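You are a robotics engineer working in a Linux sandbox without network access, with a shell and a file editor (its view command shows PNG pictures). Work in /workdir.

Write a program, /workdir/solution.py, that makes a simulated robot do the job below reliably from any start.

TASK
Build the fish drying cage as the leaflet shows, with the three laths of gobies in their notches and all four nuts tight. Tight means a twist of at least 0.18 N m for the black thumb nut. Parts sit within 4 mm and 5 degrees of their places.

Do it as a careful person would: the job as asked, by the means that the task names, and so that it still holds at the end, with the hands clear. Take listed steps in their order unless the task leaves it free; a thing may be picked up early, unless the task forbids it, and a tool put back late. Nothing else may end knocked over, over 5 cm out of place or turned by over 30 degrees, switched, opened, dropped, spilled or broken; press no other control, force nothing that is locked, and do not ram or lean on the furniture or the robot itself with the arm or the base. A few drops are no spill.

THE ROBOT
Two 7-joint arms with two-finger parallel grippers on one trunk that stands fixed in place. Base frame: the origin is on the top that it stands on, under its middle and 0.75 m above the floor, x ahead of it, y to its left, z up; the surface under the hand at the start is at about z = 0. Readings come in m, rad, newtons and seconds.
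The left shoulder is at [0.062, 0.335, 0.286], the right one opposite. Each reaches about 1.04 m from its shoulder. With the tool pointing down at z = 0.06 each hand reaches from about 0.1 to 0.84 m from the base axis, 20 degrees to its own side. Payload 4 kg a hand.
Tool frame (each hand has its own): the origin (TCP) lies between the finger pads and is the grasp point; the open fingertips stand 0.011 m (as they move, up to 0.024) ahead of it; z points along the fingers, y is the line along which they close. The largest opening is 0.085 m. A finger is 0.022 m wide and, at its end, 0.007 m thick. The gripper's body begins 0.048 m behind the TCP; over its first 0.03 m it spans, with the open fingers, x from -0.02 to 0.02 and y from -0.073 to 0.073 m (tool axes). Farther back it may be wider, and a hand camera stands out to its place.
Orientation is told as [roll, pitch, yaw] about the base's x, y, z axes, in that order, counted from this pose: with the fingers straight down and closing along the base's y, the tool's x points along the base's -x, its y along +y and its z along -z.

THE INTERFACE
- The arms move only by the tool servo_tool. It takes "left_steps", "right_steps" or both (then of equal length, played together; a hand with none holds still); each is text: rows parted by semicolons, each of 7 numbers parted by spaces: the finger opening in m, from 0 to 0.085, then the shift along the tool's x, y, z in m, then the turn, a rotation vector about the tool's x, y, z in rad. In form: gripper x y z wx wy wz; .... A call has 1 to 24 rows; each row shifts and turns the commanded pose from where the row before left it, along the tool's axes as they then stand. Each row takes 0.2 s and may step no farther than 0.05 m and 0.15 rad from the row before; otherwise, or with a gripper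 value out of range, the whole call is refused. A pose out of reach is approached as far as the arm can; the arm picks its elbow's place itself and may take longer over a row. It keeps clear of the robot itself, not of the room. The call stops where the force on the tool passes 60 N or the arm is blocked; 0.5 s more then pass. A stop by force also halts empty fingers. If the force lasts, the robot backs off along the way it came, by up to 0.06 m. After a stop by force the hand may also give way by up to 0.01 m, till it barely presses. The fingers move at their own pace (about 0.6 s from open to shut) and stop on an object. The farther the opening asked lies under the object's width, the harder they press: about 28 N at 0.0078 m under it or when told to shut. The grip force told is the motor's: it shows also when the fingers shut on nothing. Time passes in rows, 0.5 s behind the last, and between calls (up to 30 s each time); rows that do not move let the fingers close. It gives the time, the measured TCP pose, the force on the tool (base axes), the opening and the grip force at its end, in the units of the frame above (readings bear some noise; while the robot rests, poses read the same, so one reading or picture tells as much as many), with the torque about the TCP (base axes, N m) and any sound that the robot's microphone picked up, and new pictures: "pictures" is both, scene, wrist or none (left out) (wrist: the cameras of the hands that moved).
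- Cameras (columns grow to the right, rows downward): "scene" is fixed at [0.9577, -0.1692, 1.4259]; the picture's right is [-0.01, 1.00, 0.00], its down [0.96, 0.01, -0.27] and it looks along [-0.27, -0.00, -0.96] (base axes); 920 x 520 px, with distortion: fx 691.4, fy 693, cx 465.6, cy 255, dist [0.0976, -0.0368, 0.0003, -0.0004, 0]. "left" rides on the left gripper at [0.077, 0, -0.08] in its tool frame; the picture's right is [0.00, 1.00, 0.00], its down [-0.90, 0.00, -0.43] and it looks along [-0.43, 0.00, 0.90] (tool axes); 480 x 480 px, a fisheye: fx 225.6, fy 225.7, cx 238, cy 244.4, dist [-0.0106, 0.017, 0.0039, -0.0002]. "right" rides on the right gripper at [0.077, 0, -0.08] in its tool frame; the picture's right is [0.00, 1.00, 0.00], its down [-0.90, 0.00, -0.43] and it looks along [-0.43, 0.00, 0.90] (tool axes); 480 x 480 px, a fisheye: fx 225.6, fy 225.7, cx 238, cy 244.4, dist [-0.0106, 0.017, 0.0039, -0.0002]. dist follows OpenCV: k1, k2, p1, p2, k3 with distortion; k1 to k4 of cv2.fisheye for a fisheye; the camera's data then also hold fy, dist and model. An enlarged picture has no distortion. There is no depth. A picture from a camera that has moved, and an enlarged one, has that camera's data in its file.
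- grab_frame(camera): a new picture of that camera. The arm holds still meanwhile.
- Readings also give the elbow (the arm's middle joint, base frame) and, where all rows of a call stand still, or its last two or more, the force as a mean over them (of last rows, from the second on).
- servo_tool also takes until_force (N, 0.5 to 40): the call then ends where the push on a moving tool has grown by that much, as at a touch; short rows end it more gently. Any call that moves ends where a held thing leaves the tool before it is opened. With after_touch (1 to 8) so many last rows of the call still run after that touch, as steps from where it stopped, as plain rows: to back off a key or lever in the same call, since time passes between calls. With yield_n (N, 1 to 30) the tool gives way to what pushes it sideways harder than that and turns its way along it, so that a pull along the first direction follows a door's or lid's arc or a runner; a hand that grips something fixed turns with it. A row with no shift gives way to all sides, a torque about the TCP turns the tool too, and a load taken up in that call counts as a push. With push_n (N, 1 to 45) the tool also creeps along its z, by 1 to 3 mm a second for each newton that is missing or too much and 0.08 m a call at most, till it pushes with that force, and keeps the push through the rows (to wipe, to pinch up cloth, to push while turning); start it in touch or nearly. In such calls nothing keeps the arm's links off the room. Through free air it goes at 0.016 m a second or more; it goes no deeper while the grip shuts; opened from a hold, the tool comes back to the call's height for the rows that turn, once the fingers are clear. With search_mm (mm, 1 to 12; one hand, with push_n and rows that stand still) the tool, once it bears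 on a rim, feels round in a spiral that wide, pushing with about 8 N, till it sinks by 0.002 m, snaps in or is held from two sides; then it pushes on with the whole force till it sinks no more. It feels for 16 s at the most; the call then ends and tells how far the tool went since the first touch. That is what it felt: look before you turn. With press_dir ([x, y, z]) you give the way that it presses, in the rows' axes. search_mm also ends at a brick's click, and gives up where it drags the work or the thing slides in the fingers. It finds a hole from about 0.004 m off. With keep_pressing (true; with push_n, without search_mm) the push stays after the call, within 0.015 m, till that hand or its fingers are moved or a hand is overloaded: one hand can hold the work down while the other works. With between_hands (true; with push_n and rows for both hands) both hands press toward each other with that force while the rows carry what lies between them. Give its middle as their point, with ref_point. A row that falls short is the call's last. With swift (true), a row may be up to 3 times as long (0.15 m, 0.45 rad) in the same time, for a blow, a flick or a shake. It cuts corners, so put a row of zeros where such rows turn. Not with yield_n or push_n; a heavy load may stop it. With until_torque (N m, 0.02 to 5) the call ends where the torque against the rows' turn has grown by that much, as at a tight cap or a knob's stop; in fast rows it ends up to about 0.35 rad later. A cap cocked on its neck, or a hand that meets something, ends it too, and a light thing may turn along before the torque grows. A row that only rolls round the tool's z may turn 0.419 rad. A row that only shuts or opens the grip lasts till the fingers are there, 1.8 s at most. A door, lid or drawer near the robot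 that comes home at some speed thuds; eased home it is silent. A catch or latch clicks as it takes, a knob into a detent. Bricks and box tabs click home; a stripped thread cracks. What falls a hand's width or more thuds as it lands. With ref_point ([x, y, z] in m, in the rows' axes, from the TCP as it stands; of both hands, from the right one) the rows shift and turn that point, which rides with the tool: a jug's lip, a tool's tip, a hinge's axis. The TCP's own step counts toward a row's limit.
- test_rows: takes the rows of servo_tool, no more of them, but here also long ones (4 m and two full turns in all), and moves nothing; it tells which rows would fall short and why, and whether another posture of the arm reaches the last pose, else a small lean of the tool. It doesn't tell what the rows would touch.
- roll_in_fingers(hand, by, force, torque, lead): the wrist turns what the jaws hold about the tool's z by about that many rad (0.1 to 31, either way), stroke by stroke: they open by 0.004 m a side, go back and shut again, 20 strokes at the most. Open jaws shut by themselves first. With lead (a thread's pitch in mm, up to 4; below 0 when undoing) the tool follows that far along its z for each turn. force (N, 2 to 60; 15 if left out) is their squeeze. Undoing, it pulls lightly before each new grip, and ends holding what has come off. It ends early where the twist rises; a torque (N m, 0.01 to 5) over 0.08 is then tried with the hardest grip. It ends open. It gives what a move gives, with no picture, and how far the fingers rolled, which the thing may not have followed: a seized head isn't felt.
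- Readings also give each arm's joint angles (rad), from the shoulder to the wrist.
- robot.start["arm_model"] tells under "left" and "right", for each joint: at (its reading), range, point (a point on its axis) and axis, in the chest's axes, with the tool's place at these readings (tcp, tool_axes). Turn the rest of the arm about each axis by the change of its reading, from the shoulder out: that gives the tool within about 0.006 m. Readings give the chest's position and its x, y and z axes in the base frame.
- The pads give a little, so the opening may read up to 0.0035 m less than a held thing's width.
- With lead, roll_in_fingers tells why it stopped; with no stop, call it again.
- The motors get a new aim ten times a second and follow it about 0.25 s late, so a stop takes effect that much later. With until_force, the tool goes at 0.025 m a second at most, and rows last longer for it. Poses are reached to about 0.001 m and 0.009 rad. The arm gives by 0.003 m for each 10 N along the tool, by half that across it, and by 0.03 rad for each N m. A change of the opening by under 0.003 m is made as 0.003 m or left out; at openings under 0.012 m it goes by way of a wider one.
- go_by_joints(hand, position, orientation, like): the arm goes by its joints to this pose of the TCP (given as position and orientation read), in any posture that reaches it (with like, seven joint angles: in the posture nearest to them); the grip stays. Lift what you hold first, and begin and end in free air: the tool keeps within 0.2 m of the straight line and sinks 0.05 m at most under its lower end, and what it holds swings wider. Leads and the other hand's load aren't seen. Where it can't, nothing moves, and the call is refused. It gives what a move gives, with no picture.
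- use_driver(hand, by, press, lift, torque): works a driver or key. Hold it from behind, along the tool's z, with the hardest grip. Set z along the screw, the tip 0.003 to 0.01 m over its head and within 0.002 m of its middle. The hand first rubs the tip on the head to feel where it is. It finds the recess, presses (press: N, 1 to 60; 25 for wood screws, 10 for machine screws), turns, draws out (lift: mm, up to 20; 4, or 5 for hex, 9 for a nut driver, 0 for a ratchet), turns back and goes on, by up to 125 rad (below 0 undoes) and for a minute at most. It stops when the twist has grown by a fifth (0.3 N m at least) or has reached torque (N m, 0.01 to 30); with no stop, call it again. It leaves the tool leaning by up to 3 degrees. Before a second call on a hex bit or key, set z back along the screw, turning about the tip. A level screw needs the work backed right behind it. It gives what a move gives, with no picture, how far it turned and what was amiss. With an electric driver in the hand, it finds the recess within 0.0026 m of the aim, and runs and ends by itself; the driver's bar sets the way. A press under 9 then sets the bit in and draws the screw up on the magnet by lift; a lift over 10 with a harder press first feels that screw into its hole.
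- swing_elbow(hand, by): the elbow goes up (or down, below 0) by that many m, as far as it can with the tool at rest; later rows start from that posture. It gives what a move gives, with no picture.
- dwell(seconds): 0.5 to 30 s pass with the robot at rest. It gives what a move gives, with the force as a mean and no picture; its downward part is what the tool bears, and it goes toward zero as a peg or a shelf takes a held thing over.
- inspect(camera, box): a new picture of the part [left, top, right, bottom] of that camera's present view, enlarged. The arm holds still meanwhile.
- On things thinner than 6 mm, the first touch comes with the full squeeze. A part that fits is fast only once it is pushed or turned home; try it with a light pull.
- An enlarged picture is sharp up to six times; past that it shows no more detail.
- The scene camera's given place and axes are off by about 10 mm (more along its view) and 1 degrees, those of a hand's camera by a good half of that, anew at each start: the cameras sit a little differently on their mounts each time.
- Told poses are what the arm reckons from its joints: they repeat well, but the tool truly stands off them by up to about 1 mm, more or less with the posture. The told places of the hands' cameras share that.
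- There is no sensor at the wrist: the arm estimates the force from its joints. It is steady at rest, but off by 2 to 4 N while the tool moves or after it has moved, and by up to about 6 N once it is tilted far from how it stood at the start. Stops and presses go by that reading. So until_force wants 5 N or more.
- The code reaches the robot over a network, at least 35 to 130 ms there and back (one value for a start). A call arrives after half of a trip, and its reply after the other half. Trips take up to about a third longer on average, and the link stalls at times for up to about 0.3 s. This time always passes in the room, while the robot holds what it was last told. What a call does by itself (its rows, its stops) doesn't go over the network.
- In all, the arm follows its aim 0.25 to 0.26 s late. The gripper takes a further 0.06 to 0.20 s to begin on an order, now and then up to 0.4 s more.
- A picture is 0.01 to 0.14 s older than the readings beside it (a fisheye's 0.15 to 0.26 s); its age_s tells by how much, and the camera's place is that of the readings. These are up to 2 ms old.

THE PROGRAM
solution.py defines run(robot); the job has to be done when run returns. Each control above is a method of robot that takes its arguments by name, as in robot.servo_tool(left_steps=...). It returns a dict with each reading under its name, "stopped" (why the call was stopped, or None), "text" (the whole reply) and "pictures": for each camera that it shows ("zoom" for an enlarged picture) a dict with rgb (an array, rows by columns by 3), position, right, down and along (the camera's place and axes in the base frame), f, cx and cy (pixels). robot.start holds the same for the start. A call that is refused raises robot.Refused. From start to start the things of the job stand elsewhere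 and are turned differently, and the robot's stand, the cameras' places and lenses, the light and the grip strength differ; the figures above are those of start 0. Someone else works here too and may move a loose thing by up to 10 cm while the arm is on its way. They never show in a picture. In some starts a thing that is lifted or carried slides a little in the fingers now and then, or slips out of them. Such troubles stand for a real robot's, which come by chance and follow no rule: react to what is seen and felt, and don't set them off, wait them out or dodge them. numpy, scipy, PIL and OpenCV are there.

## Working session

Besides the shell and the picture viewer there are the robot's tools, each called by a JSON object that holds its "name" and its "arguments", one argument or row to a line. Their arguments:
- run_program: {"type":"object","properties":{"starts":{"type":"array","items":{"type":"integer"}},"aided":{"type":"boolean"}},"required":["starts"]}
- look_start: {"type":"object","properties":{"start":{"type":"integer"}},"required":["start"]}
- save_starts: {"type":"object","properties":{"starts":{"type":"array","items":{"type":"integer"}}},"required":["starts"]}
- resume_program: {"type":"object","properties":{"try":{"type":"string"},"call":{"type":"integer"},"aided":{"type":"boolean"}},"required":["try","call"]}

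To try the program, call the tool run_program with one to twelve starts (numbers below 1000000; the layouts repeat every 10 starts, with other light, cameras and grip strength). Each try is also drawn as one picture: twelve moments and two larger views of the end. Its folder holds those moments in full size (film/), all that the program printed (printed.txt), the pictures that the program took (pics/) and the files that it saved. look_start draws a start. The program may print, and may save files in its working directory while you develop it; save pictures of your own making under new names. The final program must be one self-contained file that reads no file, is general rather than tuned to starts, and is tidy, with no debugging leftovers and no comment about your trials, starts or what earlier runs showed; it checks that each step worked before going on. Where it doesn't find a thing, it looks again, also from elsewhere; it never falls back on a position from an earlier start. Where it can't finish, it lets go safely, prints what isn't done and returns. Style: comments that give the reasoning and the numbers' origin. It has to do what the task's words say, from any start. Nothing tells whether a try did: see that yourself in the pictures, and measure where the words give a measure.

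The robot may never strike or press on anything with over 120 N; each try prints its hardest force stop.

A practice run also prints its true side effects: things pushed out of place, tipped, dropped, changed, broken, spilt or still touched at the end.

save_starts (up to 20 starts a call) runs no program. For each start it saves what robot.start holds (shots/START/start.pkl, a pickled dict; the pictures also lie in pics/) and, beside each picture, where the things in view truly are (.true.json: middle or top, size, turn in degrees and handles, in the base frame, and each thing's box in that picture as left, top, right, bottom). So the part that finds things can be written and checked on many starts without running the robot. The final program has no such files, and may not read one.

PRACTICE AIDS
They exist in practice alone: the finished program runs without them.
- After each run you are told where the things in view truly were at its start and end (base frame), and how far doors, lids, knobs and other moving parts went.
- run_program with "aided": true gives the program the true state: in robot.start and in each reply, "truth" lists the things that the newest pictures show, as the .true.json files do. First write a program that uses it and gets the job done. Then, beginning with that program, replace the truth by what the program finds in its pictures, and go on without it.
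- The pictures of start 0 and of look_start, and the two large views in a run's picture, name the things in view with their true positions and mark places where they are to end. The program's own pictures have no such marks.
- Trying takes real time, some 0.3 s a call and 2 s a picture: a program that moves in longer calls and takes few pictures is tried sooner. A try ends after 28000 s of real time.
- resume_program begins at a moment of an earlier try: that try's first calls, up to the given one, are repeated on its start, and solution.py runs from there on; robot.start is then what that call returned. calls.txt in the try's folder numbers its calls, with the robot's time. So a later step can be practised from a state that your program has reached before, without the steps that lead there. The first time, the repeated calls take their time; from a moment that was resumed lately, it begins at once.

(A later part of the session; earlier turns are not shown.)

```bash
cd /workdir; ls; wc -l src/*.py dev/*.py; cat build.sh; cat src/10_head.py src/20_shapes.py
```

```text
build.sh
dev
pics
runs
shots
solution.py
src
start0
    75 src/10_head.py
   242 src/20_shapes.py
   229 src/30_vision.py
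   170 src/40_search.py
   208 src/50_arms.py
   155 src/60_bench.py
   258 src/70_plan.py
   163 src/75_hands.py
   315 src/80_job.py
    39 dev/base0.py
    17 dev/cam.py
    26 dev/drops.py
    53 dev/exp_drop.py
     1 dev/exp_job.py
    23 dev/exp_nut.py
    15 dev/exp_survey.py
    79 dev/g0.py
    92 dev/hook.py
    18 dev/k.py
    34 dev/kin.py
    20 dev/lab.py
    14 dev/m2.py
    26 dev/m3.py
    18 dev/m4.py
    27 dev/m5.py
    24 dev/m6.py
    15 dev/m7.py
    22 dev/m8.py
   142 dev/measure.py
    14 dev/mont.py
    46 dev/replay.py
    20 dev/slide.py
  1815 dev/sol.py
    16 dev/stat.py
    15 dev/t1.py
     8 dev/t2.py
    22 dev/t3.py
    24 dev/t4.py
    21 dev/t5.py
    18 dev/t6.py
    11 dev/t7.py
    23 dev/t8.py
    11 dev/truth.py
  4584 total
#!/bin/bash
# usage: build.sh [dev/experiment.py]   (no argument: the clean program)
cd /workdir
cat src/*.py > dev/sol.py
if [ -n "$1" ]; then cat src/*.py dev/hook.py "$@" > solution.py; else cat src/*.py | grep -v '# DEBUG$' > solution.py; fi
python3 -c "import ast;ast.parse(open('/workdir/solution.py').read())" && wc -l solution.py
"""Builds the fish drying cage with two arms, guided by the hand cameras."""
import functools
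import heapq
import itertools

import cv2
import numpy as np
from scipy.ndimage import gaussian_filter1d, maximum_filter1d
from scipy.optimize import linear_sum_assignment
from scipy.spatial.transform import Rotation

MM = 1e-3
PI = np.pi
np.set_printoptions(precision=1, suppress=True, linewidth=200)  # DEBUG
NOTES = []  # DEBUG
def note(*a): NOTES.append(" ".join(str(x) for x in a))  # DEBUG


# ---------------------------------------------------------------- rigid motions (4 x 4 matrices)

def frame(position=(0, 0, 0), axes=None):
    T = np.eye(4)
    T[:3, 3] = position
    if axes is not None:
        T[:3, :3] = axes
    return T


def shift(x=0.0, y=0.0, z=0.0):
    return frame((x, y, z))


def turn(x=0.0, y=0.0, z=0.0):
    return frame(axes=Rotation.from_rotvec([x, y, z]).as_matrix())


def twist(v):
    """A shift (first three numbers) and a rotation vector (last three) as one motion."""
    return shift(*v[:3]) @ turn(*v[3:])


def untwist(T):
    return np.r_[T[:3, 3], Rotation.from_matrix(T[:3, :3]).as_rotvec()]


def inverse(T):
    return frame(-T[:3, :3].T @ T[:3, 3], T[:3, :3].T)


def apply(T, points):
    return np.asarray(points) @ T[:3, :3].T + T[:3, 3]


def unit(v):
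    return v / (np.linalg.norm(v, axis=-1, keepdims=True) + 1e-12)


def wrap(angle):
    return (angle + PI) % (2 * PI) - PI


def heading(T):
    """The direction of a frame's x axis seen from above."""
    return np.arctan2(T[1, 0], T[0, 0])


DOWN = turn(y=PI)  # the tool's axes at orientation [0, 0, 0]: fingers straight down


def looking_down(x, y, z, yaw):
    return shift(x, y, z) @ turn(z=yaw) @ DOWN


def raised(T, height):
    return shift(z=height) @ T


# ---------------------------------------------------------------- the kit's parts
# Sizes are in mm, measured by triangulation in enlarged pictures of the parts. A part's origin is the
# middle of the face that it rests on, its x runs along its length and its z points up.

class Shape:
    """Edges that a picture can show (sampled every mm), and boxes that hide or block what is behind them."""

    def __init__(self):
        self.boxes, self.rows = [], []

    def edge(self, points, tangent, face_a, face_b, radius):
        """An edge between two faces (given by their outward normals), rounded with a radius."""
        count = len(points)
        columns = [np.broadcast_to(v, (count, 3)) for v in (points, tangent, face_a, face_b)]
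        self.rows.append(np.c_[(*columns, np.full(count, radius), np.full(count, len(self.rows)), np.arange(count))])

    def line(self, start, end, face_a, face_b, radius):
        length = np.linalg.norm(end - start)
        along = np.arange(0.8 + radius, length - 0.8 - radius, 1.0)[:, None]
        self.edge(start + along * (end - start) / length, (end - start) / length, face_a, face_b, radius)

    def ring(self, centre, diameter, hole=False, radius=0.0, up=1):
        angle = np.linspace(0, 2 * PI, max(20, int(PI * diameter)), endpoint=False)
        out = np.c_[np.cos(angle), np.sin(angle), 0 * angle]
        self.edge(centre + out * diameter / 2, np.cross([0, 0, 1], out), [0, 0, up], -out if hole else out, radius)

    def rod(self, x, y, low, high, diameter):
        """A round bar has no faces: it is an edge rounded with its own radius, once for each flank."""
        for way in (1, -1):
            self.edge([(x, y, z) for z in np.arange(low, high)], [0, 0, way], [0, 0, 0], [0, 0, 0], diameter / 2)

    def prism(self, outline, low, high, radius=0.4, axes=(0, 1, 2), hole=False, foot=True):
        """An outline (anticlockwise, in the first two of the axes) drawn out along the third axis."""
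        def point(a, b, c):
            return np.array([a, b, c], float)[np.argsort(axes)]

        corners = np.array(outline, float)
        sides = unit(np.roll(corners, -1, 0) - corners)
        sign = -1 if hole else 1
        normals = [point(sign * s[1], -sign * s[0], 0) for s in sides]
        for i, (a, b) in enumerate(zip(corners, np.roll(corners, -1, 0))):
            self.line(point(*a, high), point(*b, high), point(0, 0, 1), normals[i], radius)
            if foot:
                self.line(point(*a, low), point(*b, low), point(0, 0, -1), normals[i], radius)
            if sign * (sides[i - 1, 0] * sides[i, 1] - sides[i - 1, 1] * sides[i, 0]) > 0:
                self.line(point(*a, low), point(*a, high), normals[i - 1], normals[i], radius)

    def box(self, a, b):
        self.boxes.append([np.minimum(a, b), np.maximum(a, b)])

    def block(self, length, width, low, high, radius=0.4, foot=True):
        x, y = length / 2, width / 2
        self.box((-x, -y, low), (x, y, high))
        self.prism([(-x, -y), (x, -y), (x, y), (-x, y)], low, high, radius, foot=foot)

    def finish(self):
        table = np.vstack(self.rows) if self.rows else np.zeros((0, 15))
        self.points, self.radius = table[:, 0:3] * MM, table[:, 12] * MM
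        self.tangent, self.face_a, self.face_b = table[:, 3:6], table[:, 6:9], table[:, 9:12]
        self.edge_id, self.rank = table[:, 13].astype(int), table[:, 14].astype(int)
        self.boxes = np.array(self.boxes, float) * MM
        low, high = self.boxes[:, 0].min(0), self.boxes[:, 1].max(0)
        self.corners = np.array(list(itertools.product(*zip(low, high))))
        self.middle, self.reach = (low + high) / 2, np.linalg.norm(high - low) / 2
        return self


CORNERS = [(100, 65), (-100, 65), (-100, -65), (100, -65)]  # the rods, from the base's middle
BOARD, ROD_TIP = 20, 158  # the base's thickness, and how far the rods stand above it
POST_HEIGHT, PANEL_HEIGHT, ROOF_THICKNESS, NUT_HEIGHT = 135, 133, 8, 16
NOTCHES, NOTCH_WIDTH, NOTCH_DEPTH = (55, 0, -55), 10.6, 9
RACK_HEIGHT = 107  # the laths' rack above the mat


def base_shape():
    """Its origin is the middle of the board's top, which the cage stands on."""
    s = Shape()
    s.block(244, 174, -BOARD, 0, radius=1.5)
    for x, y in CORNERS:
        # Near the board the steel mirrors the wood and shows no edge.
        s.rod(x, y, 25, ROD_TIP - 3, 6)
        s.ring((x, y, ROD_TIP), 6, radius=0.7)
        s.box((x - 2.2, y - 2.2, 0), (x + 2.2, y + 2.2, ROD_TIP))
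    return s.finish()


def post_shape():
    """24 mm square with a 7.4 mm bore; the grooves, 7.4 mm wide and 6 mm deep, face +x and +y."""
    s = Shape()
    a, g, d, h = 12, 3.7, 6, POST_HEIGHT
    s.prism([(-a, -a), (a, -a), (a, -g), (d, -g), (d, g), (a, g), (a, a), (g, a), (g, d), (-g, d), (-g, a), (-a, a)], 0, h)
    s.ring((0, 0, h), 7.4, hole=True)
    s.ring((0, 0, 0), 7.4, hole=True, up=-1)
    for low, high in (((-a, -a), (d, d)), ((d, -a), (a, -g)), ((-a, d), (-g, a)), ((g, g), (a, a))):
        s.box((*low, 0), (*high, h))
    return s.finish()


def panel_shape(length, notches):
    """A frame of 16 mm bars, 6 mm thick; a long panel's top bar is higher by the depth of its notches."""
    s = Shape()
    a, h, bar, t = length / 2, PANEL_HEIGHT, 16, 3
    floor = h - NOTCH_DEPTH if notches else h
    steps = [a] + [x + way * NOTCH_WIDTH / 2 for x in notches for way in (1, -1)] + [-a]
    top = [(a, h)]
    for right, left in zip(steps[1:-1:2], steps[2:-1:2]):
        top += [(right, h), (right, floor), (left, floor), (left, h)]
    s.prism([(-a, 0), (a, 0), *top, (-a, h)], -t, t, axes=(0, 2, 1))
    s.prism([(bar - a, bar), (a - bar, bar), (a - bar, floor - bar), (bar - a, floor - bar)], -t, t, axes=(0, 2, 1), hole=True)
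    for right, left in zip(steps[::2], steps[1::2]):
        s.box((left, -t, floor - bar), (right, t, h))
    for low, high in (((-a, floor - bar), (a, floor)), ((-a, 0), (a, bar)), ((-a, 0), (bar - a, floor)), ((a - bar, 0), (a, floor))):
        s.box((low[0], -t, low[1]), (high[0], t, high[1]))
    s.box((-a, -0.5, 0), (a, 0.5, floor))  # the gauze: edges behind it are not trusted
    return s.finish()


def lath_shape():
    """An 8 mm square bar; a shorter one under it fits between the long panels and carries four fish."""
    s = Shape()
    s.prism([(-60, -7), (60, -7), (60, 0), (73.8, 0), (73.8, 8), (-73.8, 8), (-73.8, 0), (-60, 0)], -4, 4, axes=(0, 2, 1))
    s.box((-74, -4, 0), (74, 4, 8))
    s.box((-60, -4, -7), (60, 4, 0))
    for x in (-42, -15, 15, 42):
        s.box((x - 6, -11, -98), (x + 6, 11, -15))
    return s.finish()


def roof_shape():
    s = Shape()
    s.block(244, 174, 0, ROOF_THICKNESS, radius=0.1)
    s.block(69, 15.6, ROOF_THICKNESS, 33, radius=2.5, foot=False)
    for x, y in CORNERS:
        s.ring((x, y, ROOF_THICKNESS), 9, hole=True)
    return s.finish()


def nut_shape():
    """A knurled head, 28 mm over its ribs, on a hub that goes down."""
    s = Shape()
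    s.ring((0, 0, NUT_HEIGHT), 27.6, radius=1.2)
    s.ring((0, 0, 4.5), 27.6, radius=0.6, up=-1)
    s.ring((0, 0, 0), 16.8, radius=0.3, up=-1)
    for z, up in ((NUT_HEIGHT, 1), (0, -1)):
        s.ring((0, 0, z), 6.6, hole=True, up=up)
    for x, y in ((13, 4.5), (11.4, 7.6), (9.7, 9.7), (7.6, 11.4), (4.5, 13)):
        s.box((-x, -y, 4.5), (x, y, NUT_HEIGHT))
        s.box((-0.6 * x, -0.6 * y, 0), (0.6 * x, 0.6 * y, 5.5))
    return s.finish()


def holder_shape(kind):
    """What a waiting part rests on, roughly and in that part's frame: a peg, a stand or the laths' rack."""
    s = Shape()
    if kind == "post":
        s.box((-3.5, -3.5, 0), (3.5, 3.5, 22))
    elif kind == "lath":
        for x, y in itertools.product((-66, 66), (-58, 58)):
            s.box((x - 5, 0, -8), (x + 5, 1.1 * y, 0))
            s.box((x - 5, y - 5, -RACK_HEIGHT), (x + 5, y + 5, 0))
    else:
        for x, y in itertools.product((-35, 35), (-9.5, 9.5)):
            s.box((x - 7, y - 5, 0), (x + 7, y + 5, 30))
    return s.finish()


def fingertip(opening):
    """How far the tips stand ahead of the TCP: they swing on 57 mm links, from 11 mm (open) to 24 mm."""
    return min(24 * MM, np.sqrt(0.057 ** 2 - (opening / 2 - 4.8 * MM) ** 2) - 31.8 * MM)


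@functools.cache
def gripper_shape(opening, with_camera=False):
    """The hand in its tool frame. Only the wide-open pads get edges: there they always stand alike."""
    s = Shape()
    d, tip = opening / 2 / MM, fingertip(opening) / MM
    for way in (1, -1):
        s.box((-11.5, way * (d - 0.3), tip - 38), (11.5, way * (d + 7.5), tip + 0.5))
        s.box((-8, way * (d + 7), tip - 38), (8, way * (d + 12), tip - 5))
        s.box((-20, way * max(d - 7, 1), tip - 60), (20, way * (d + 33), tip - 36))
        s.box((-20, way * max(d / 2 - 6, 1), -85), (20, way * (d / 2 + 50), tip - 50))
        if d > 42:
            # The pad's face is 22 by 37.3 mm with 5 mm corners; a pale strip runs 1.4 to 6.5 mm behind it.
            x, y, z = np.eye(3)
            s.line(-11 * x + way * d * y - 26 * z, -11 * x + way * d * y + 6 * z, -x, -way * y, 0)
            s.line(-6 * x + way * d * y + 11 * z, 6 * x + way * d * y + 11 * z, z, -way * y, 0)
            s.line(11 * x + way * (d + 1.4) * y - 26 * z, 11 * x + way * (d + 1.4) * y + 5 * z, x, x, 0)
            s.line(11 * x + way * (d + 6.5) * y - 26 * z, 11 * x + way * (d + 6.5) * y + 5 * z, x, x, 0)
            s.line(11 * x + way * (d + 1.4) * y - 26.3 * z, 11 * x + way * (d + 6.5) * y - 26.3 * z, x, x, 0)
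    s.box((-22, -40, -80), (22, 40, -47))
    s.box((-55, -55, -320), (55, 55, -80))
    if with_camera:
        s.box((20, -25, -110), (100, 25, -60))
    return s.finish()


SHAPES = {"base": base_shape(), "post": post_shape(), "short panel": panel_shape(116, ()),
          "long panel": panel_shape(186, NOTCHES), "lath": lath_shape(), "roof": roof_shape(),
          "nut": nut_shape()}


def about_middle(kind, *rotation):
    return shift(*SHAPES[kind].middle) @ turn(*rotation) @ shift(*-SHAPES[kind].middle)


# The half turns that stand a part on its head and leave it the same.
FLIPS = {"post": about_middle("post", PI / np.sqrt(2), PI / np.sqrt(2)), "short panel": about_middle("short panel", PI)}


class Body:
    """A thing with a pose in its parent's frame: a hand or the base, or (None) the robot's base frame."""

    def __init__(self, kind, pose, parent=None, shape=None):
        self.kind, self.pose, self.parent = kind, pose, parent
        self.shape = shape or SHAPES.get(kind)

    def chain(self, view=None):
        """The frames from the robot's base to this one; with a view, the hands as they stood for it."""
        link = view.hands.get(self, self) if view else self
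        return (self.parent.chain(view) if self.parent else []) + [link]

    def place(self, view=None):
        T = np.eye(4)
        for link in self.chain(view):
            T = T @ link.pose
        return T

    def attach(self, parent):
        T = self.place()
        self.parent, self.pose = parent, inverse(parent.place()) @ T if parent else T


class Part(Body):
    """A part of the kit. While it is lost, its pose only tells where to begin to look for it."""

    lost = strayed = False

    def lose(self):
        self.attach(None)
        self.lost = self.strayed = True
```

```bash
cd /workdir; cat src/30_vision.py src/40_search.py
```

```text
# ---------------------------------------------------------------- pictures, and fitting shapes to them

# A hand camera's told place in its tool frame (task sheet; 0.445 rad is its tilt toward the fingers).
TOLD_MOUNT = shift(0.077, 0, -0.0797) @ turn(y=-0.4448) @ turn(z=PI / 2)


def camera_frame(picture):
    axes = np.array([picture["right"], picture["down"], picture["along"]], float).T
    return frame(picture["position"], Rotation.from_matrix(axes).as_matrix())


class View:
    """One picture, the camera that took it and where the hands stood at the time."""

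    def __init__(self, picture, camera, hands):
        self.rgb = np.asarray(picture["rgb"])[..., :3].astype(np.float32)
        self.camera, self.hands = camera, hands
        self.focal = np.array([picture["f"], picture.get("fy", picture["f"])])
        self.centre = np.array([picture["cx"], picture["cy"]])
        self.fisheye = picture["dist"] if picture.get("model") == "fisheye" else None

    def eye(self):
        return self.camera.place(self)

    def project(self, points):
        """Pixels of points given in the base frame."""
        x, y, z = apply(inverse(self.eye()), np.atleast_2d(points)).T
        if self.fisheye is None:
            scale = 1 / np.maximum(z, 1e-6)
        else:
            r = np.hypot(x, y) + 1e-12
            angle = np.arctan2(r, z)
            scale = angle * np.polyval([*self.fisheye[::-1], 1], angle ** 2) / r
        return self.centre + self.focal * np.c_[x, y] * scale[:, None]

    def inside(self, pixels, margin=5):
        height, width = self.rgb.shape[:2]
        ok = ((pixels > margin) & (pixels < (width - 1 - margin, height - 1 - margin))).all(1)
        if self.fisheye is not None:  # the lens lights a circle a little wider than the picture
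            ok &= np.linalg.norm(pixels - self.centre, axis=1) < 0.51 * width - margin
        return ok

    def colours(self, pixels):
        pixels = pixels.astype(np.float32)
        return cv2.remap(self.rgb, pixels[..., 0], pixels[..., 1], cv2.INTER_LINEAR, borderMode=cv2.BORDER_REPLICATE)

    def hidden(self, points, bodies):
        """Which points have a box of one of the bodies between them and the camera."""
        eye = self.eye()[:3, 3]
        covered = np.zeros(len(points), bool)
        length = np.linalg.norm(points - eye, axis=1)
        for body in bodies:
            shape, to_body = body.chain(self)[-1].shape, inverse(body.place(self))
            start, lens = apply(to_body, points), apply(to_body, eye)
            ray = unit(lens - start) + 1e-9
            near = np.flatnonzero(~covered & (np.linalg.norm(np.cross(shape.middle - start, ray), axis=1) < shape.reach))
            # The boxes are shrunk by 0.4 mm, so that a body does not hide its own edges.
            a = (shape.boxes[:, 0] + 0.4 * MM - start[near, None]) / ray[near, None]
            b = (shape.boxes[:, 1] - 0.4 * MM - start[near, None]) / ray[near, None]
            enter, leave = np.minimum(a, b).max(2), np.maximum(a, b).min(2)
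            covered[near] = ((enter < leave) & (leave > 0.8 * MM) & (enter < length[near, None])).any(1)
        return covered


class Contour:
    """The visible edge points of one body in one view, and the picture's edge strength across each."""

    STEP = 0.5  # pixels between the readings across an edge

    def __init__(self, view, body, blockers):
        self.view, self.body = view, body
        shape, T, eye = body.chain(view)[-1].shape, body.place(view), view.eye()[:3, 3]
        core = shape.points - shape.radius[:, None] * (shape.face_a + shape.face_b)
        sight = unit(apply(inverse(T), eye) - core)
        facing = np.c_[(shape.face_a * sight).sum(1), (shape.face_b * sight).sum(1)]
        # A rounded edge shows where the line of sight grazes it or, with both faces in view, in its middle.
        middle, grazed = unit(shape.face_a + shape.face_b), unit(np.cross(shape.tangent, sight))
        grazed[(grazed * middle).sum(1) < 0] *= -1
        crease = facing.min(1) > 0
        points = apply(T, core + shape.radius[:, None] * np.where(crease[:, None], middle, grazed))
        pixels = view.project(points)
        along = (view.project(points + 0.1 * MM * shape.tangent @ T[:3, :3].T) - pixels) * 10
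        stride = np.ceil(3 / (np.linalg.norm(along, axis=1) + 0.01))  # one point in 3 pixels is enough
        keep = np.flatnonzero(((facing.max(1) > 0.05) | ~middle.any(1)) & view.inside(pixels) & (shape.rank % stride == 0))
        keep = keep[~view.hidden(points[keep], blockers)]
        self.points, self.pixels, self.crease = points[keep], pixels[keep], crease[keep]
        self.along = unit(along[keep])
        self.across = np.c_[self.along[:, 1], -self.along[:, 0]]
        # How many pixels an edge moves across itself for each metre that it moves along x, y and z.
        self.gain = np.array([((view.project(self.points + 0.1 * MM * axis) - self.pixels) * self.across).sum(1)
                              for axis in np.eye(3)]).T / (0.1 * MM)
        self.scale = np.linalg.norm(self.gain, axis=1)
        # The points of one edge share their error (shading, blur), so an edge counts as 8 points at most;
        # a crease between two faces of one colour is less sure than an outline.
        crowd = np.bincount(shape.edge_id[keep], minlength=1)[shape.edge_id[keep]]
        self.weight = np.minimum(1, 8 / np.maximum(crowd, 1)) * np.where(self.crease, 0.3, 1.0)

    def __len__(self):
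        return len(self.points)

    def strength(self, span):
        """Offsets across the edges (pixels), and the colour gradient there (grey levels a pixel)."""
        offsets = np.arange(-np.ceil(span) - 3, np.ceil(span) + 3.1, self.STEP)
        track = self.pixels[:, None] + offsets[:, None] * self.across[:, None]
        colours = sum(self.view.colours(track + k * self.along[:, None]) for k in (-2, -1, 0, 1, 2)) / 5
        gradient = gaussian_filter1d(colours, 0.9 / self.STEP, axis=1, order=1, mode="nearest") / self.STEP
        return offsets, np.linalg.norm(gradient, axis=2)

    def nearest_edges(self, doubt):
        """For each point the likeliest edge within about doubt (m): its offset in pixels and its strength."""
        spread = np.clip(doubt * self.scale, 0.9, 25)
        offsets, g = self.strength(2.5 * spread.max())
        before, here, after = g[:, 2:-4], g[:, 3:-3], g[:, 4:-2]
        odds = (here >= before) * (here > after) * np.sqrt(here) * np.exp(-0.5 * (offsets[3:-3] / spread[:, None]) ** 2)
        i, j = np.arange(len(g)), odds.argmax(1)
        bend = np.minimum(before[i, j] - 2 * here[i, j] + after[i, j], -1e-6)
        offset = offsets[3:-3][j] + self.STEP * 0.5 * (before[i, j] - after[i, j]) / bend
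        return offset, here[i, j] * (odds[i, j] > 0.05)

    def sensitivity(self, link):
        """Pixels across each edge for a small shift and turn of one frame, along and about its own axes."""
        for owner, sign in ((self.body, 1), (self.view.camera, -1)):
            T = np.eye(4)
            for part in owner.chain(self.view):
                T = T @ part.pose
                if part is link:
                    yield sign * np.c_[self.gain @ T[:3, :3], np.cross(self.points - T[:3, 3], self.gain) @ T[:3, :3]]

    def jacobian(self, links):
        return np.hstack([sum(self.sensitivity(link), np.zeros((len(self), 6))) for link in links])


FAINT = 2.5  # grey levels a pixel; grain and soft shadows stay below this


def contours(views, bodies, blockers):
    found = (Contour(view, body, blockers) for view in views for body in bodies)
    return [c for c in found if len(c) > 3]


def fit(views, bodies, freedom, blockers, doubts=(1.0, 0.5, 0.3)):
    """Moves frames until the bodies' edges lie on the pictures' edges.

    freedom gives for each frame how far it may be off (mm and mrad, along and about its own axes); doubts
    (mm) is how far from their expected place edges are sought, round by round.
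    """
    links = list(freedom)
    first = [link.pose for link in links]
    stiffness = 1 / (np.concatenate([freedom[link] for link in links]) * MM + 1e-7) ** 2
    for doubt in doubts:
        rows = []
        for c in contours(views, bodies, blockers):
            offset, strength = c.nearest_edges(doubt * MM)
            # An edge is good to half a pixel and a shape to 0.15 mm.
            error = np.hypot(0.5, max(0.15, 0.3 * doubt) * MM * c.scale)
            weight = c.weight * np.clip(strength / FAINT - 1, 0, 1)
            rows.append(np.c_[c.jacobian(links) / error[:, None], offset / error, weight])
        if not rows:
            return
        table = np.vstack(rows)
        J, offset, weight = table[:, :-2], table[:, -2], table[:, -1]
        moved = np.concatenate([untwist(inverse(a) @ link.pose) for a, link in zip(first, links)])
        step = np.zeros(len(moved))
        for tolerance in (3, 2, 1.5, 1, 1, 1):  # reweighting lets wrong matches drop out
            w = weight / (1 + ((offset - J @ step) / tolerance) ** 2)
            step = np.linalg.solve(J.T @ (w[:, None] * J) + np.diag(stiffness), J.T @ (w * offset) - stiffness * moved)
        for link, part in zip(links, step.reshape(-1, 6)):
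            link.pose = link.pose @ twist(part)


def sweep(views, bodies, link, spans, blockers, step=0.7):
    """Tries a whole grid of poses of one frame and takes the best: it can't be caught by a nearby wrong edge.

    spans (mm and mrad) bound the grid, and step (mm) is about how far the edges move from one try to the next.
    """
    found = contours(views, bodies, blockers)
    if not found:
        return
    J = np.vstack([c.jacobian([link]) for c in found])
    scale = np.concatenate([c.scale for c in found])
    weight = np.concatenate([np.sqrt(c.weight) for c in found])
    spans = np.array(spans) * MM
    travel = spans * np.percentile(np.abs(J) / scale[:, None], 85, axis=0)
    counts = np.minimum(np.ceil(travel / (step * MM)), 16).astype(int)
    grid = np.array(list(itertools.product(*(np.arange(-n, n + 1) * s / max(n, 1) for n, s in zip(counts, spans)))))
    reach = min((np.abs(J) @ spans).max(), 150)
    tables = []
    for c in found:
        g = np.clip(c.strength(reach)[1] / FAINT - 1, 0, 3) / 3
        g = maximum_filter1d(g, max(1, int(step * MM * np.median(c.scale) / c.STEP)), axis=1)
        tables.append(g - gaussian_filter1d(g, 4 * MM * np.median(c.scale) / c.STEP, axis=1))  # no gain from clutter
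    table = np.vstack(tables)
    some = np.arange(0, len(J), int(np.ceil(len(J) / (600 if len(grid) < 1e5 else 250))))
    middle, scores = table.shape[1] // 2, []
    for chunk in np.array_split(grid, len(grid) // 2000 + 1):
        index = np.clip(np.rint(chunk @ J[some].T / Contour.STEP) + middle, 0, 2 * middle).astype(int)
        scores.append(table[some, index] @ weight[some])
    link.pose = link.pose @ twist(grid[np.concatenate(scores).argmax()])


def agreement(views, body, blockers):
    """The share of a body's visible outline that has an edge within 0.5 mm (or 1 pixel), and its point count."""
    hits = total = count = 0
    for c in contours(views, [body], blockers):
        offset, strength = c.nearest_edges(0.3 * MM)
        weight = np.sqrt(c.weight)
        hits += weight @ ((np.abs(offset) < np.maximum(1.0, 0.5 * MM * c.scale)) & (strength > FAINT))
        total += weight.sum()
        count += len(c)
    return hits / max(total, 1e-9), count


def refit(views, body, link, spans, freedom, blockers, gain):
    """Fits a frame where it should be, and again after a sweep through the spans; returns the agreement.

    The swept pose is kept only if it agrees better by gain, since one viewpoint leaves depth vague.
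    """
    first, results = link.pose, []
    for far in (False, True):
        link.pose = first
        if far:
            sweep(views, [body], link, spans, blockers, step=1.2)
        fit(views, [body], {link: freedom}, blockers, (1.0, 0.7, 0.5, 0.3))
        results.append((agreement(views, body, blockers)[0], link.pose))
    note("   refit %.2f %.2f" % (results[0][0], results[1][0]), *(untwist(inverse(first) @ T) * 1e3 for _, T in results))  # DEBUG
    share, link.pose = results[int(results[1][0] > results[0][0] + gain)]
    return share


# ---------------------------------------------------------------- finding parts

# Rough colours of the top faces as ranges of warmth, (red - blue) / (red + blue), and of brightness. The
# ranges are wide because every camera has its own cast; the edges tell the rest.
WOOD, PALE, BLACK = ((0.09, 1), (30, 255)), ((-0.25, 0.13), (100, 255)), ((-0.25, 0.22), (0, 130))
SYMMETRY = {"nut": 0, "post": 2 * PI}  # the turn after which a top face looks the same; else half a turn


def top_outline(kind, rest):
    """The edge points and directions of the largest face that looks up when the part rests in this pose."""
    shape = SHAPES[kind]
    points, tangent = apply(rest, shape.points), shape.tangent @ rest[:3, :3].T
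    faces = [face @ rest[:3, :3].T for face in (shape.face_a, shape.face_b)]
    up = np.maximum(faces[0][:, 2], faces[1][:, 2]) > 0.9
    levels = np.rint(points[:, 2] / MM)
    values, counts = np.unique(levels[up], return_counts=True)
    level = values[counts >= 0.8 * counts.max()].max()
    keep = up & (levels == level)
    inward = -np.where(faces[0][:, 2:] > 0.9, faces[1], faces[0])
    return points[keep], tangent[keep], inward[keep]


def edge_map(views, xs, ys, z, blockers):
    """The views' edges laid on a level plane and averaged: only edges that lie in that plane add up.

    An edge is a complex number of size up to 1 with twice the edge's angle, so that its sign plays no part.
    """
    def plane(every):
        x, y = np.meshgrid(xs[::every], ys[::every])
        return np.stack([x, y, 0 * x + z], -1)

    size, pitch = (len(xs), len(ys)), xs[1] - xs[0]
    total, weights = np.zeros(size[::-1], np.complex64), np.zeros(size[::-1], np.float32)
    fine, coarse = plane(1), plane(4)
    for view in views:
        spots, eye = coarse.reshape(-1, 3), view.eye()[:3, 3]
        steepness = np.clip(unit(eye - spots)[:, 2], 0, 1)
        weight = steepness ** 3 * (steepness > 0.5) * view.inside(view.project(spots)) * ~view.hidden(spots, blockers)
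        weight = cv2.resize(cv2.erode(weight.reshape(coarse.shape[:2]).astype(np.float32), None), size)
        flat = np.log(view.colours(view.project(fine.reshape(-1, 3)).reshape(*size[::-1], 2)) + 20)
        flat = cv2.GaussianBlur(flat, None, 0.8)
        gradient = cv2.Sobel(flat, -1, 1, 0) / 8 + 1j * cv2.Sobel(flat, -1, 0, 1) / 8
        # Steps of under about 10 % in brightness fade out.
        total += weight * (gradient ** 2).sum(2) / ((np.abs(gradient) ** 2).sum(2) + 0.06 ** 2)
        weights += weight
    return total / (weights + 0.3)


def proposals(views, kind, rest, area, count, blockers):
    """The poses within an area (low and high x, y) where the outline of a part's top matches best."""
    points, tangent, _ = top_outline(kind, rest)
    radius = np.linalg.norm(points[:, :2], axis=1).max()
    pitch = 3 * MM if kind in ("base", "roof") else 1.5 * MM if radius < 0.03 else 2 * MM
    border = int(radius / pitch) + 2
    xs, ys = (np.arange(low - border * pitch, high + border * pitch, pitch) for low, high in zip(*area))
    edges = edge_map(views, xs, ys, points[0, 2], blockers)
    planes = np.ascontiguousarray(edges.real), np.ascontiguousarray(edges.imag)
    some = np.linspace(0, len(points) - 1, 44).astype(int)
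    places, normals = points[some, :2] @ (1, 1j) / pitch, -(tangent[some, :2] @ (1, 1j)) ** 2
    height, width = len(ys) - 2 * border, len(xs) - 2 * border
    best, best_yaw = np.full((height, width), -1, np.float32), np.zeros((height, width), np.float32)
    period = SYMMETRY.get(kind, PI) if rest[2, 2] > 0.9 else 2 * PI
    for yaw in np.arange(0, period + 1e-6, 1.8 * pitch / radius):
        score = np.zeros_like(best)
        for place, normal in zip(np.round(places * np.exp(1j * yaw)), normals * np.exp(2j * yaw) / len(some)):
            row, column = border + int(place.imag), border + int(place.real)
            for part, share in zip(planes, (normal.real, normal.imag)):
                cv2.scaleAdd(part[row:row + height, column:column + width], float(share), score, score)
        best_yaw[score > best] = yaw
        best = np.maximum(best, score)
    found = []
    for _ in range(count):
        row, column = np.unravel_index(best.argmax(), best.shape)
        yaw = float(best_yaw[row, column])
        if best[row, column] > 0.2:  # a part scores 0.5 to 0.8, a bare top 0
            found.append(shift(xs[column + border], ys[row + border]) @ turn(z=yaw) @ rest)
        reach = np.ptp(points[:, :2], axis=0) / 2 / pitch + 5
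        cv2.ellipse(best, (int(column), int(row)), tuple(int(r) for r in reach), np.degrees(yaw), 0, 360, -1, -1)
    return found


def looks_right(views, body, blockers):
    """Whether the face that looks up has the colour of that kind of part."""
    T = body.place()
    points, _, inward = top_outline(body.kind, T)
    points = (points + 2.5 * MM * inward)[::5]
    colours = []
    for view in views:
        pixels = view.project(points)
        pixels = pixels[view.inside(pixels) & ~view.hidden(points, blockers)]
        if len(pixels):
            colours.append(view.colours(pixels[None])[0])
    if not colours:
        return False
    red, green, blue = np.vstack(colours).T
    measured = np.percentile((red - blue) / (red + blue + 1), 70), np.median(red + green + blue) / 3
    ranges = {"roof": PALE, "nut": BLACK}.get(body.kind, WOOD)
    return all(low <= value <= high for value, (low, high) in zip(measured, ranges))


def overlap(a, b, margin=0.0):
    """Whether any box of one body reaches into a box of the other, by the separating axis test."""
    T = inverse(a.place()) @ b.place()
    if np.linalg.norm(apply(T, b.shape.middle) - a.shape.middle) > a.shape.reach + b.shape.reach + margin:
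        return False
    own, other = np.eye(3), T[:3, :3].T
    axes = np.vstack([own, other, np.cross(own[:, None], other[None]).reshape(-1, 3)])
    axes = unit(axes[np.linalg.norm(axes, axis=1) > 0.05])
    spread_a = np.ptp(a.shape.boxes, axis=1) / 2 @ np.abs(own @ axes.T)
    spread_b = np.ptp(b.shape.boxes, axis=1) / 2 @ np.abs(other @ axes.T)
    apart = (a.shape.boxes.mean(1) @ axes.T)[:, None] - (apply(T, b.shape.boxes.mean(1)) @ axes.T)[None]
    return bool((np.abs(apart) < spread_a[:, None] + spread_b[None] + margin).all(2).any())


def standing(body):
    """Whether a part is the right way up, to within the 0.3 rad that a panel can lean in its stand."""
    return body.place()[2, 2] > 0.95


def play_of(body, slide, spin, lift=0.0, tilt=0.0):
    """Bounds for a resting part's pose (mm and mrad), in level axes; a standing panel leans in its stand."""
    bounds = np.array([slide, slide, lift, tilt, tilt, spin], float)
    if body.kind == "nut" and abs(body.place()[2, 2]) > 0.95:
        bounds[5] = 0
    if "panel" in body.kind and standing(body):
        bounds[[1, 3]] = 2 * slide, 20 if lift else 45 * slide
    return bounds


SURE = 0.62  # a part agrees with 0.7 to 0.95 of its outline where it is, and with under 0.6 elsewhere


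def lay_on(views, body, blockers, slide):
    """Fits a resting part that is known to within slide (mm); returns how well it then agrees."""
    spin = 30 * slide if body.kind == "post" and standing(body) else min(slide / body.shape.reach, 100)
    level = Body("frame", shift(*body.pose[:3, 3]) @ turn(z=heading(body.pose)))
    body.attach(level)
    sweep(views, [body], level, play_of(body, slide, spin), blockers, step=max(0.7, slide / 4))
    fit(views, [body], {level: play_of(body, slide, spin, 0.7, 3)}, blockers, (1.5, 1.0, 0.7, 0.5, 0.3))
    body.attach(None)
    share, count = agreement(views, body, blockers)
    return share * (count >= 15)


def still_there(views, body, blockers):
    """False only if enough of a part's place is in view and nothing like it is within 3 mm."""
    twin = Body(body.kind, body.place())
    blockers = [twin] + [other for other in blockers if other is not body]
    share, count = agreement(views, twin, blockers)
    note("   there %.2f" % share, count)  # DEBUG
    return count < 25 or share > 0.5 or lay_on(views, twin, blockers, 3) > 0.5


def find(views, kind, rest, area, count, known):
    """Up to count parts of a kind, best first, that stand clear of the known bodies."""
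    hands = [body for body in known if body.kind == "hand"]
    rated = []
    for pose in proposals(views, kind, rest, area, count + 5, hands):
        body = Part(kind, pose)
        if looks_right(views, body, known) and not any(overlap(body, other, -2 * MM) for other in known):
            share = lay_on(views, body, known + [body], 5)
            note("     ", kind, body.pose[:3, 3] * 1e3, round(share, 2))  # DEBUG
            rated.append((share, body))
    found = []
    for share, body in sorted(rated, key=lambda entry: -entry[0]):
        if share > SURE and len(found) < count and not any(overlap(body, other, -1 * MM) for other in known + found):
            found.append(body)
    return found
```

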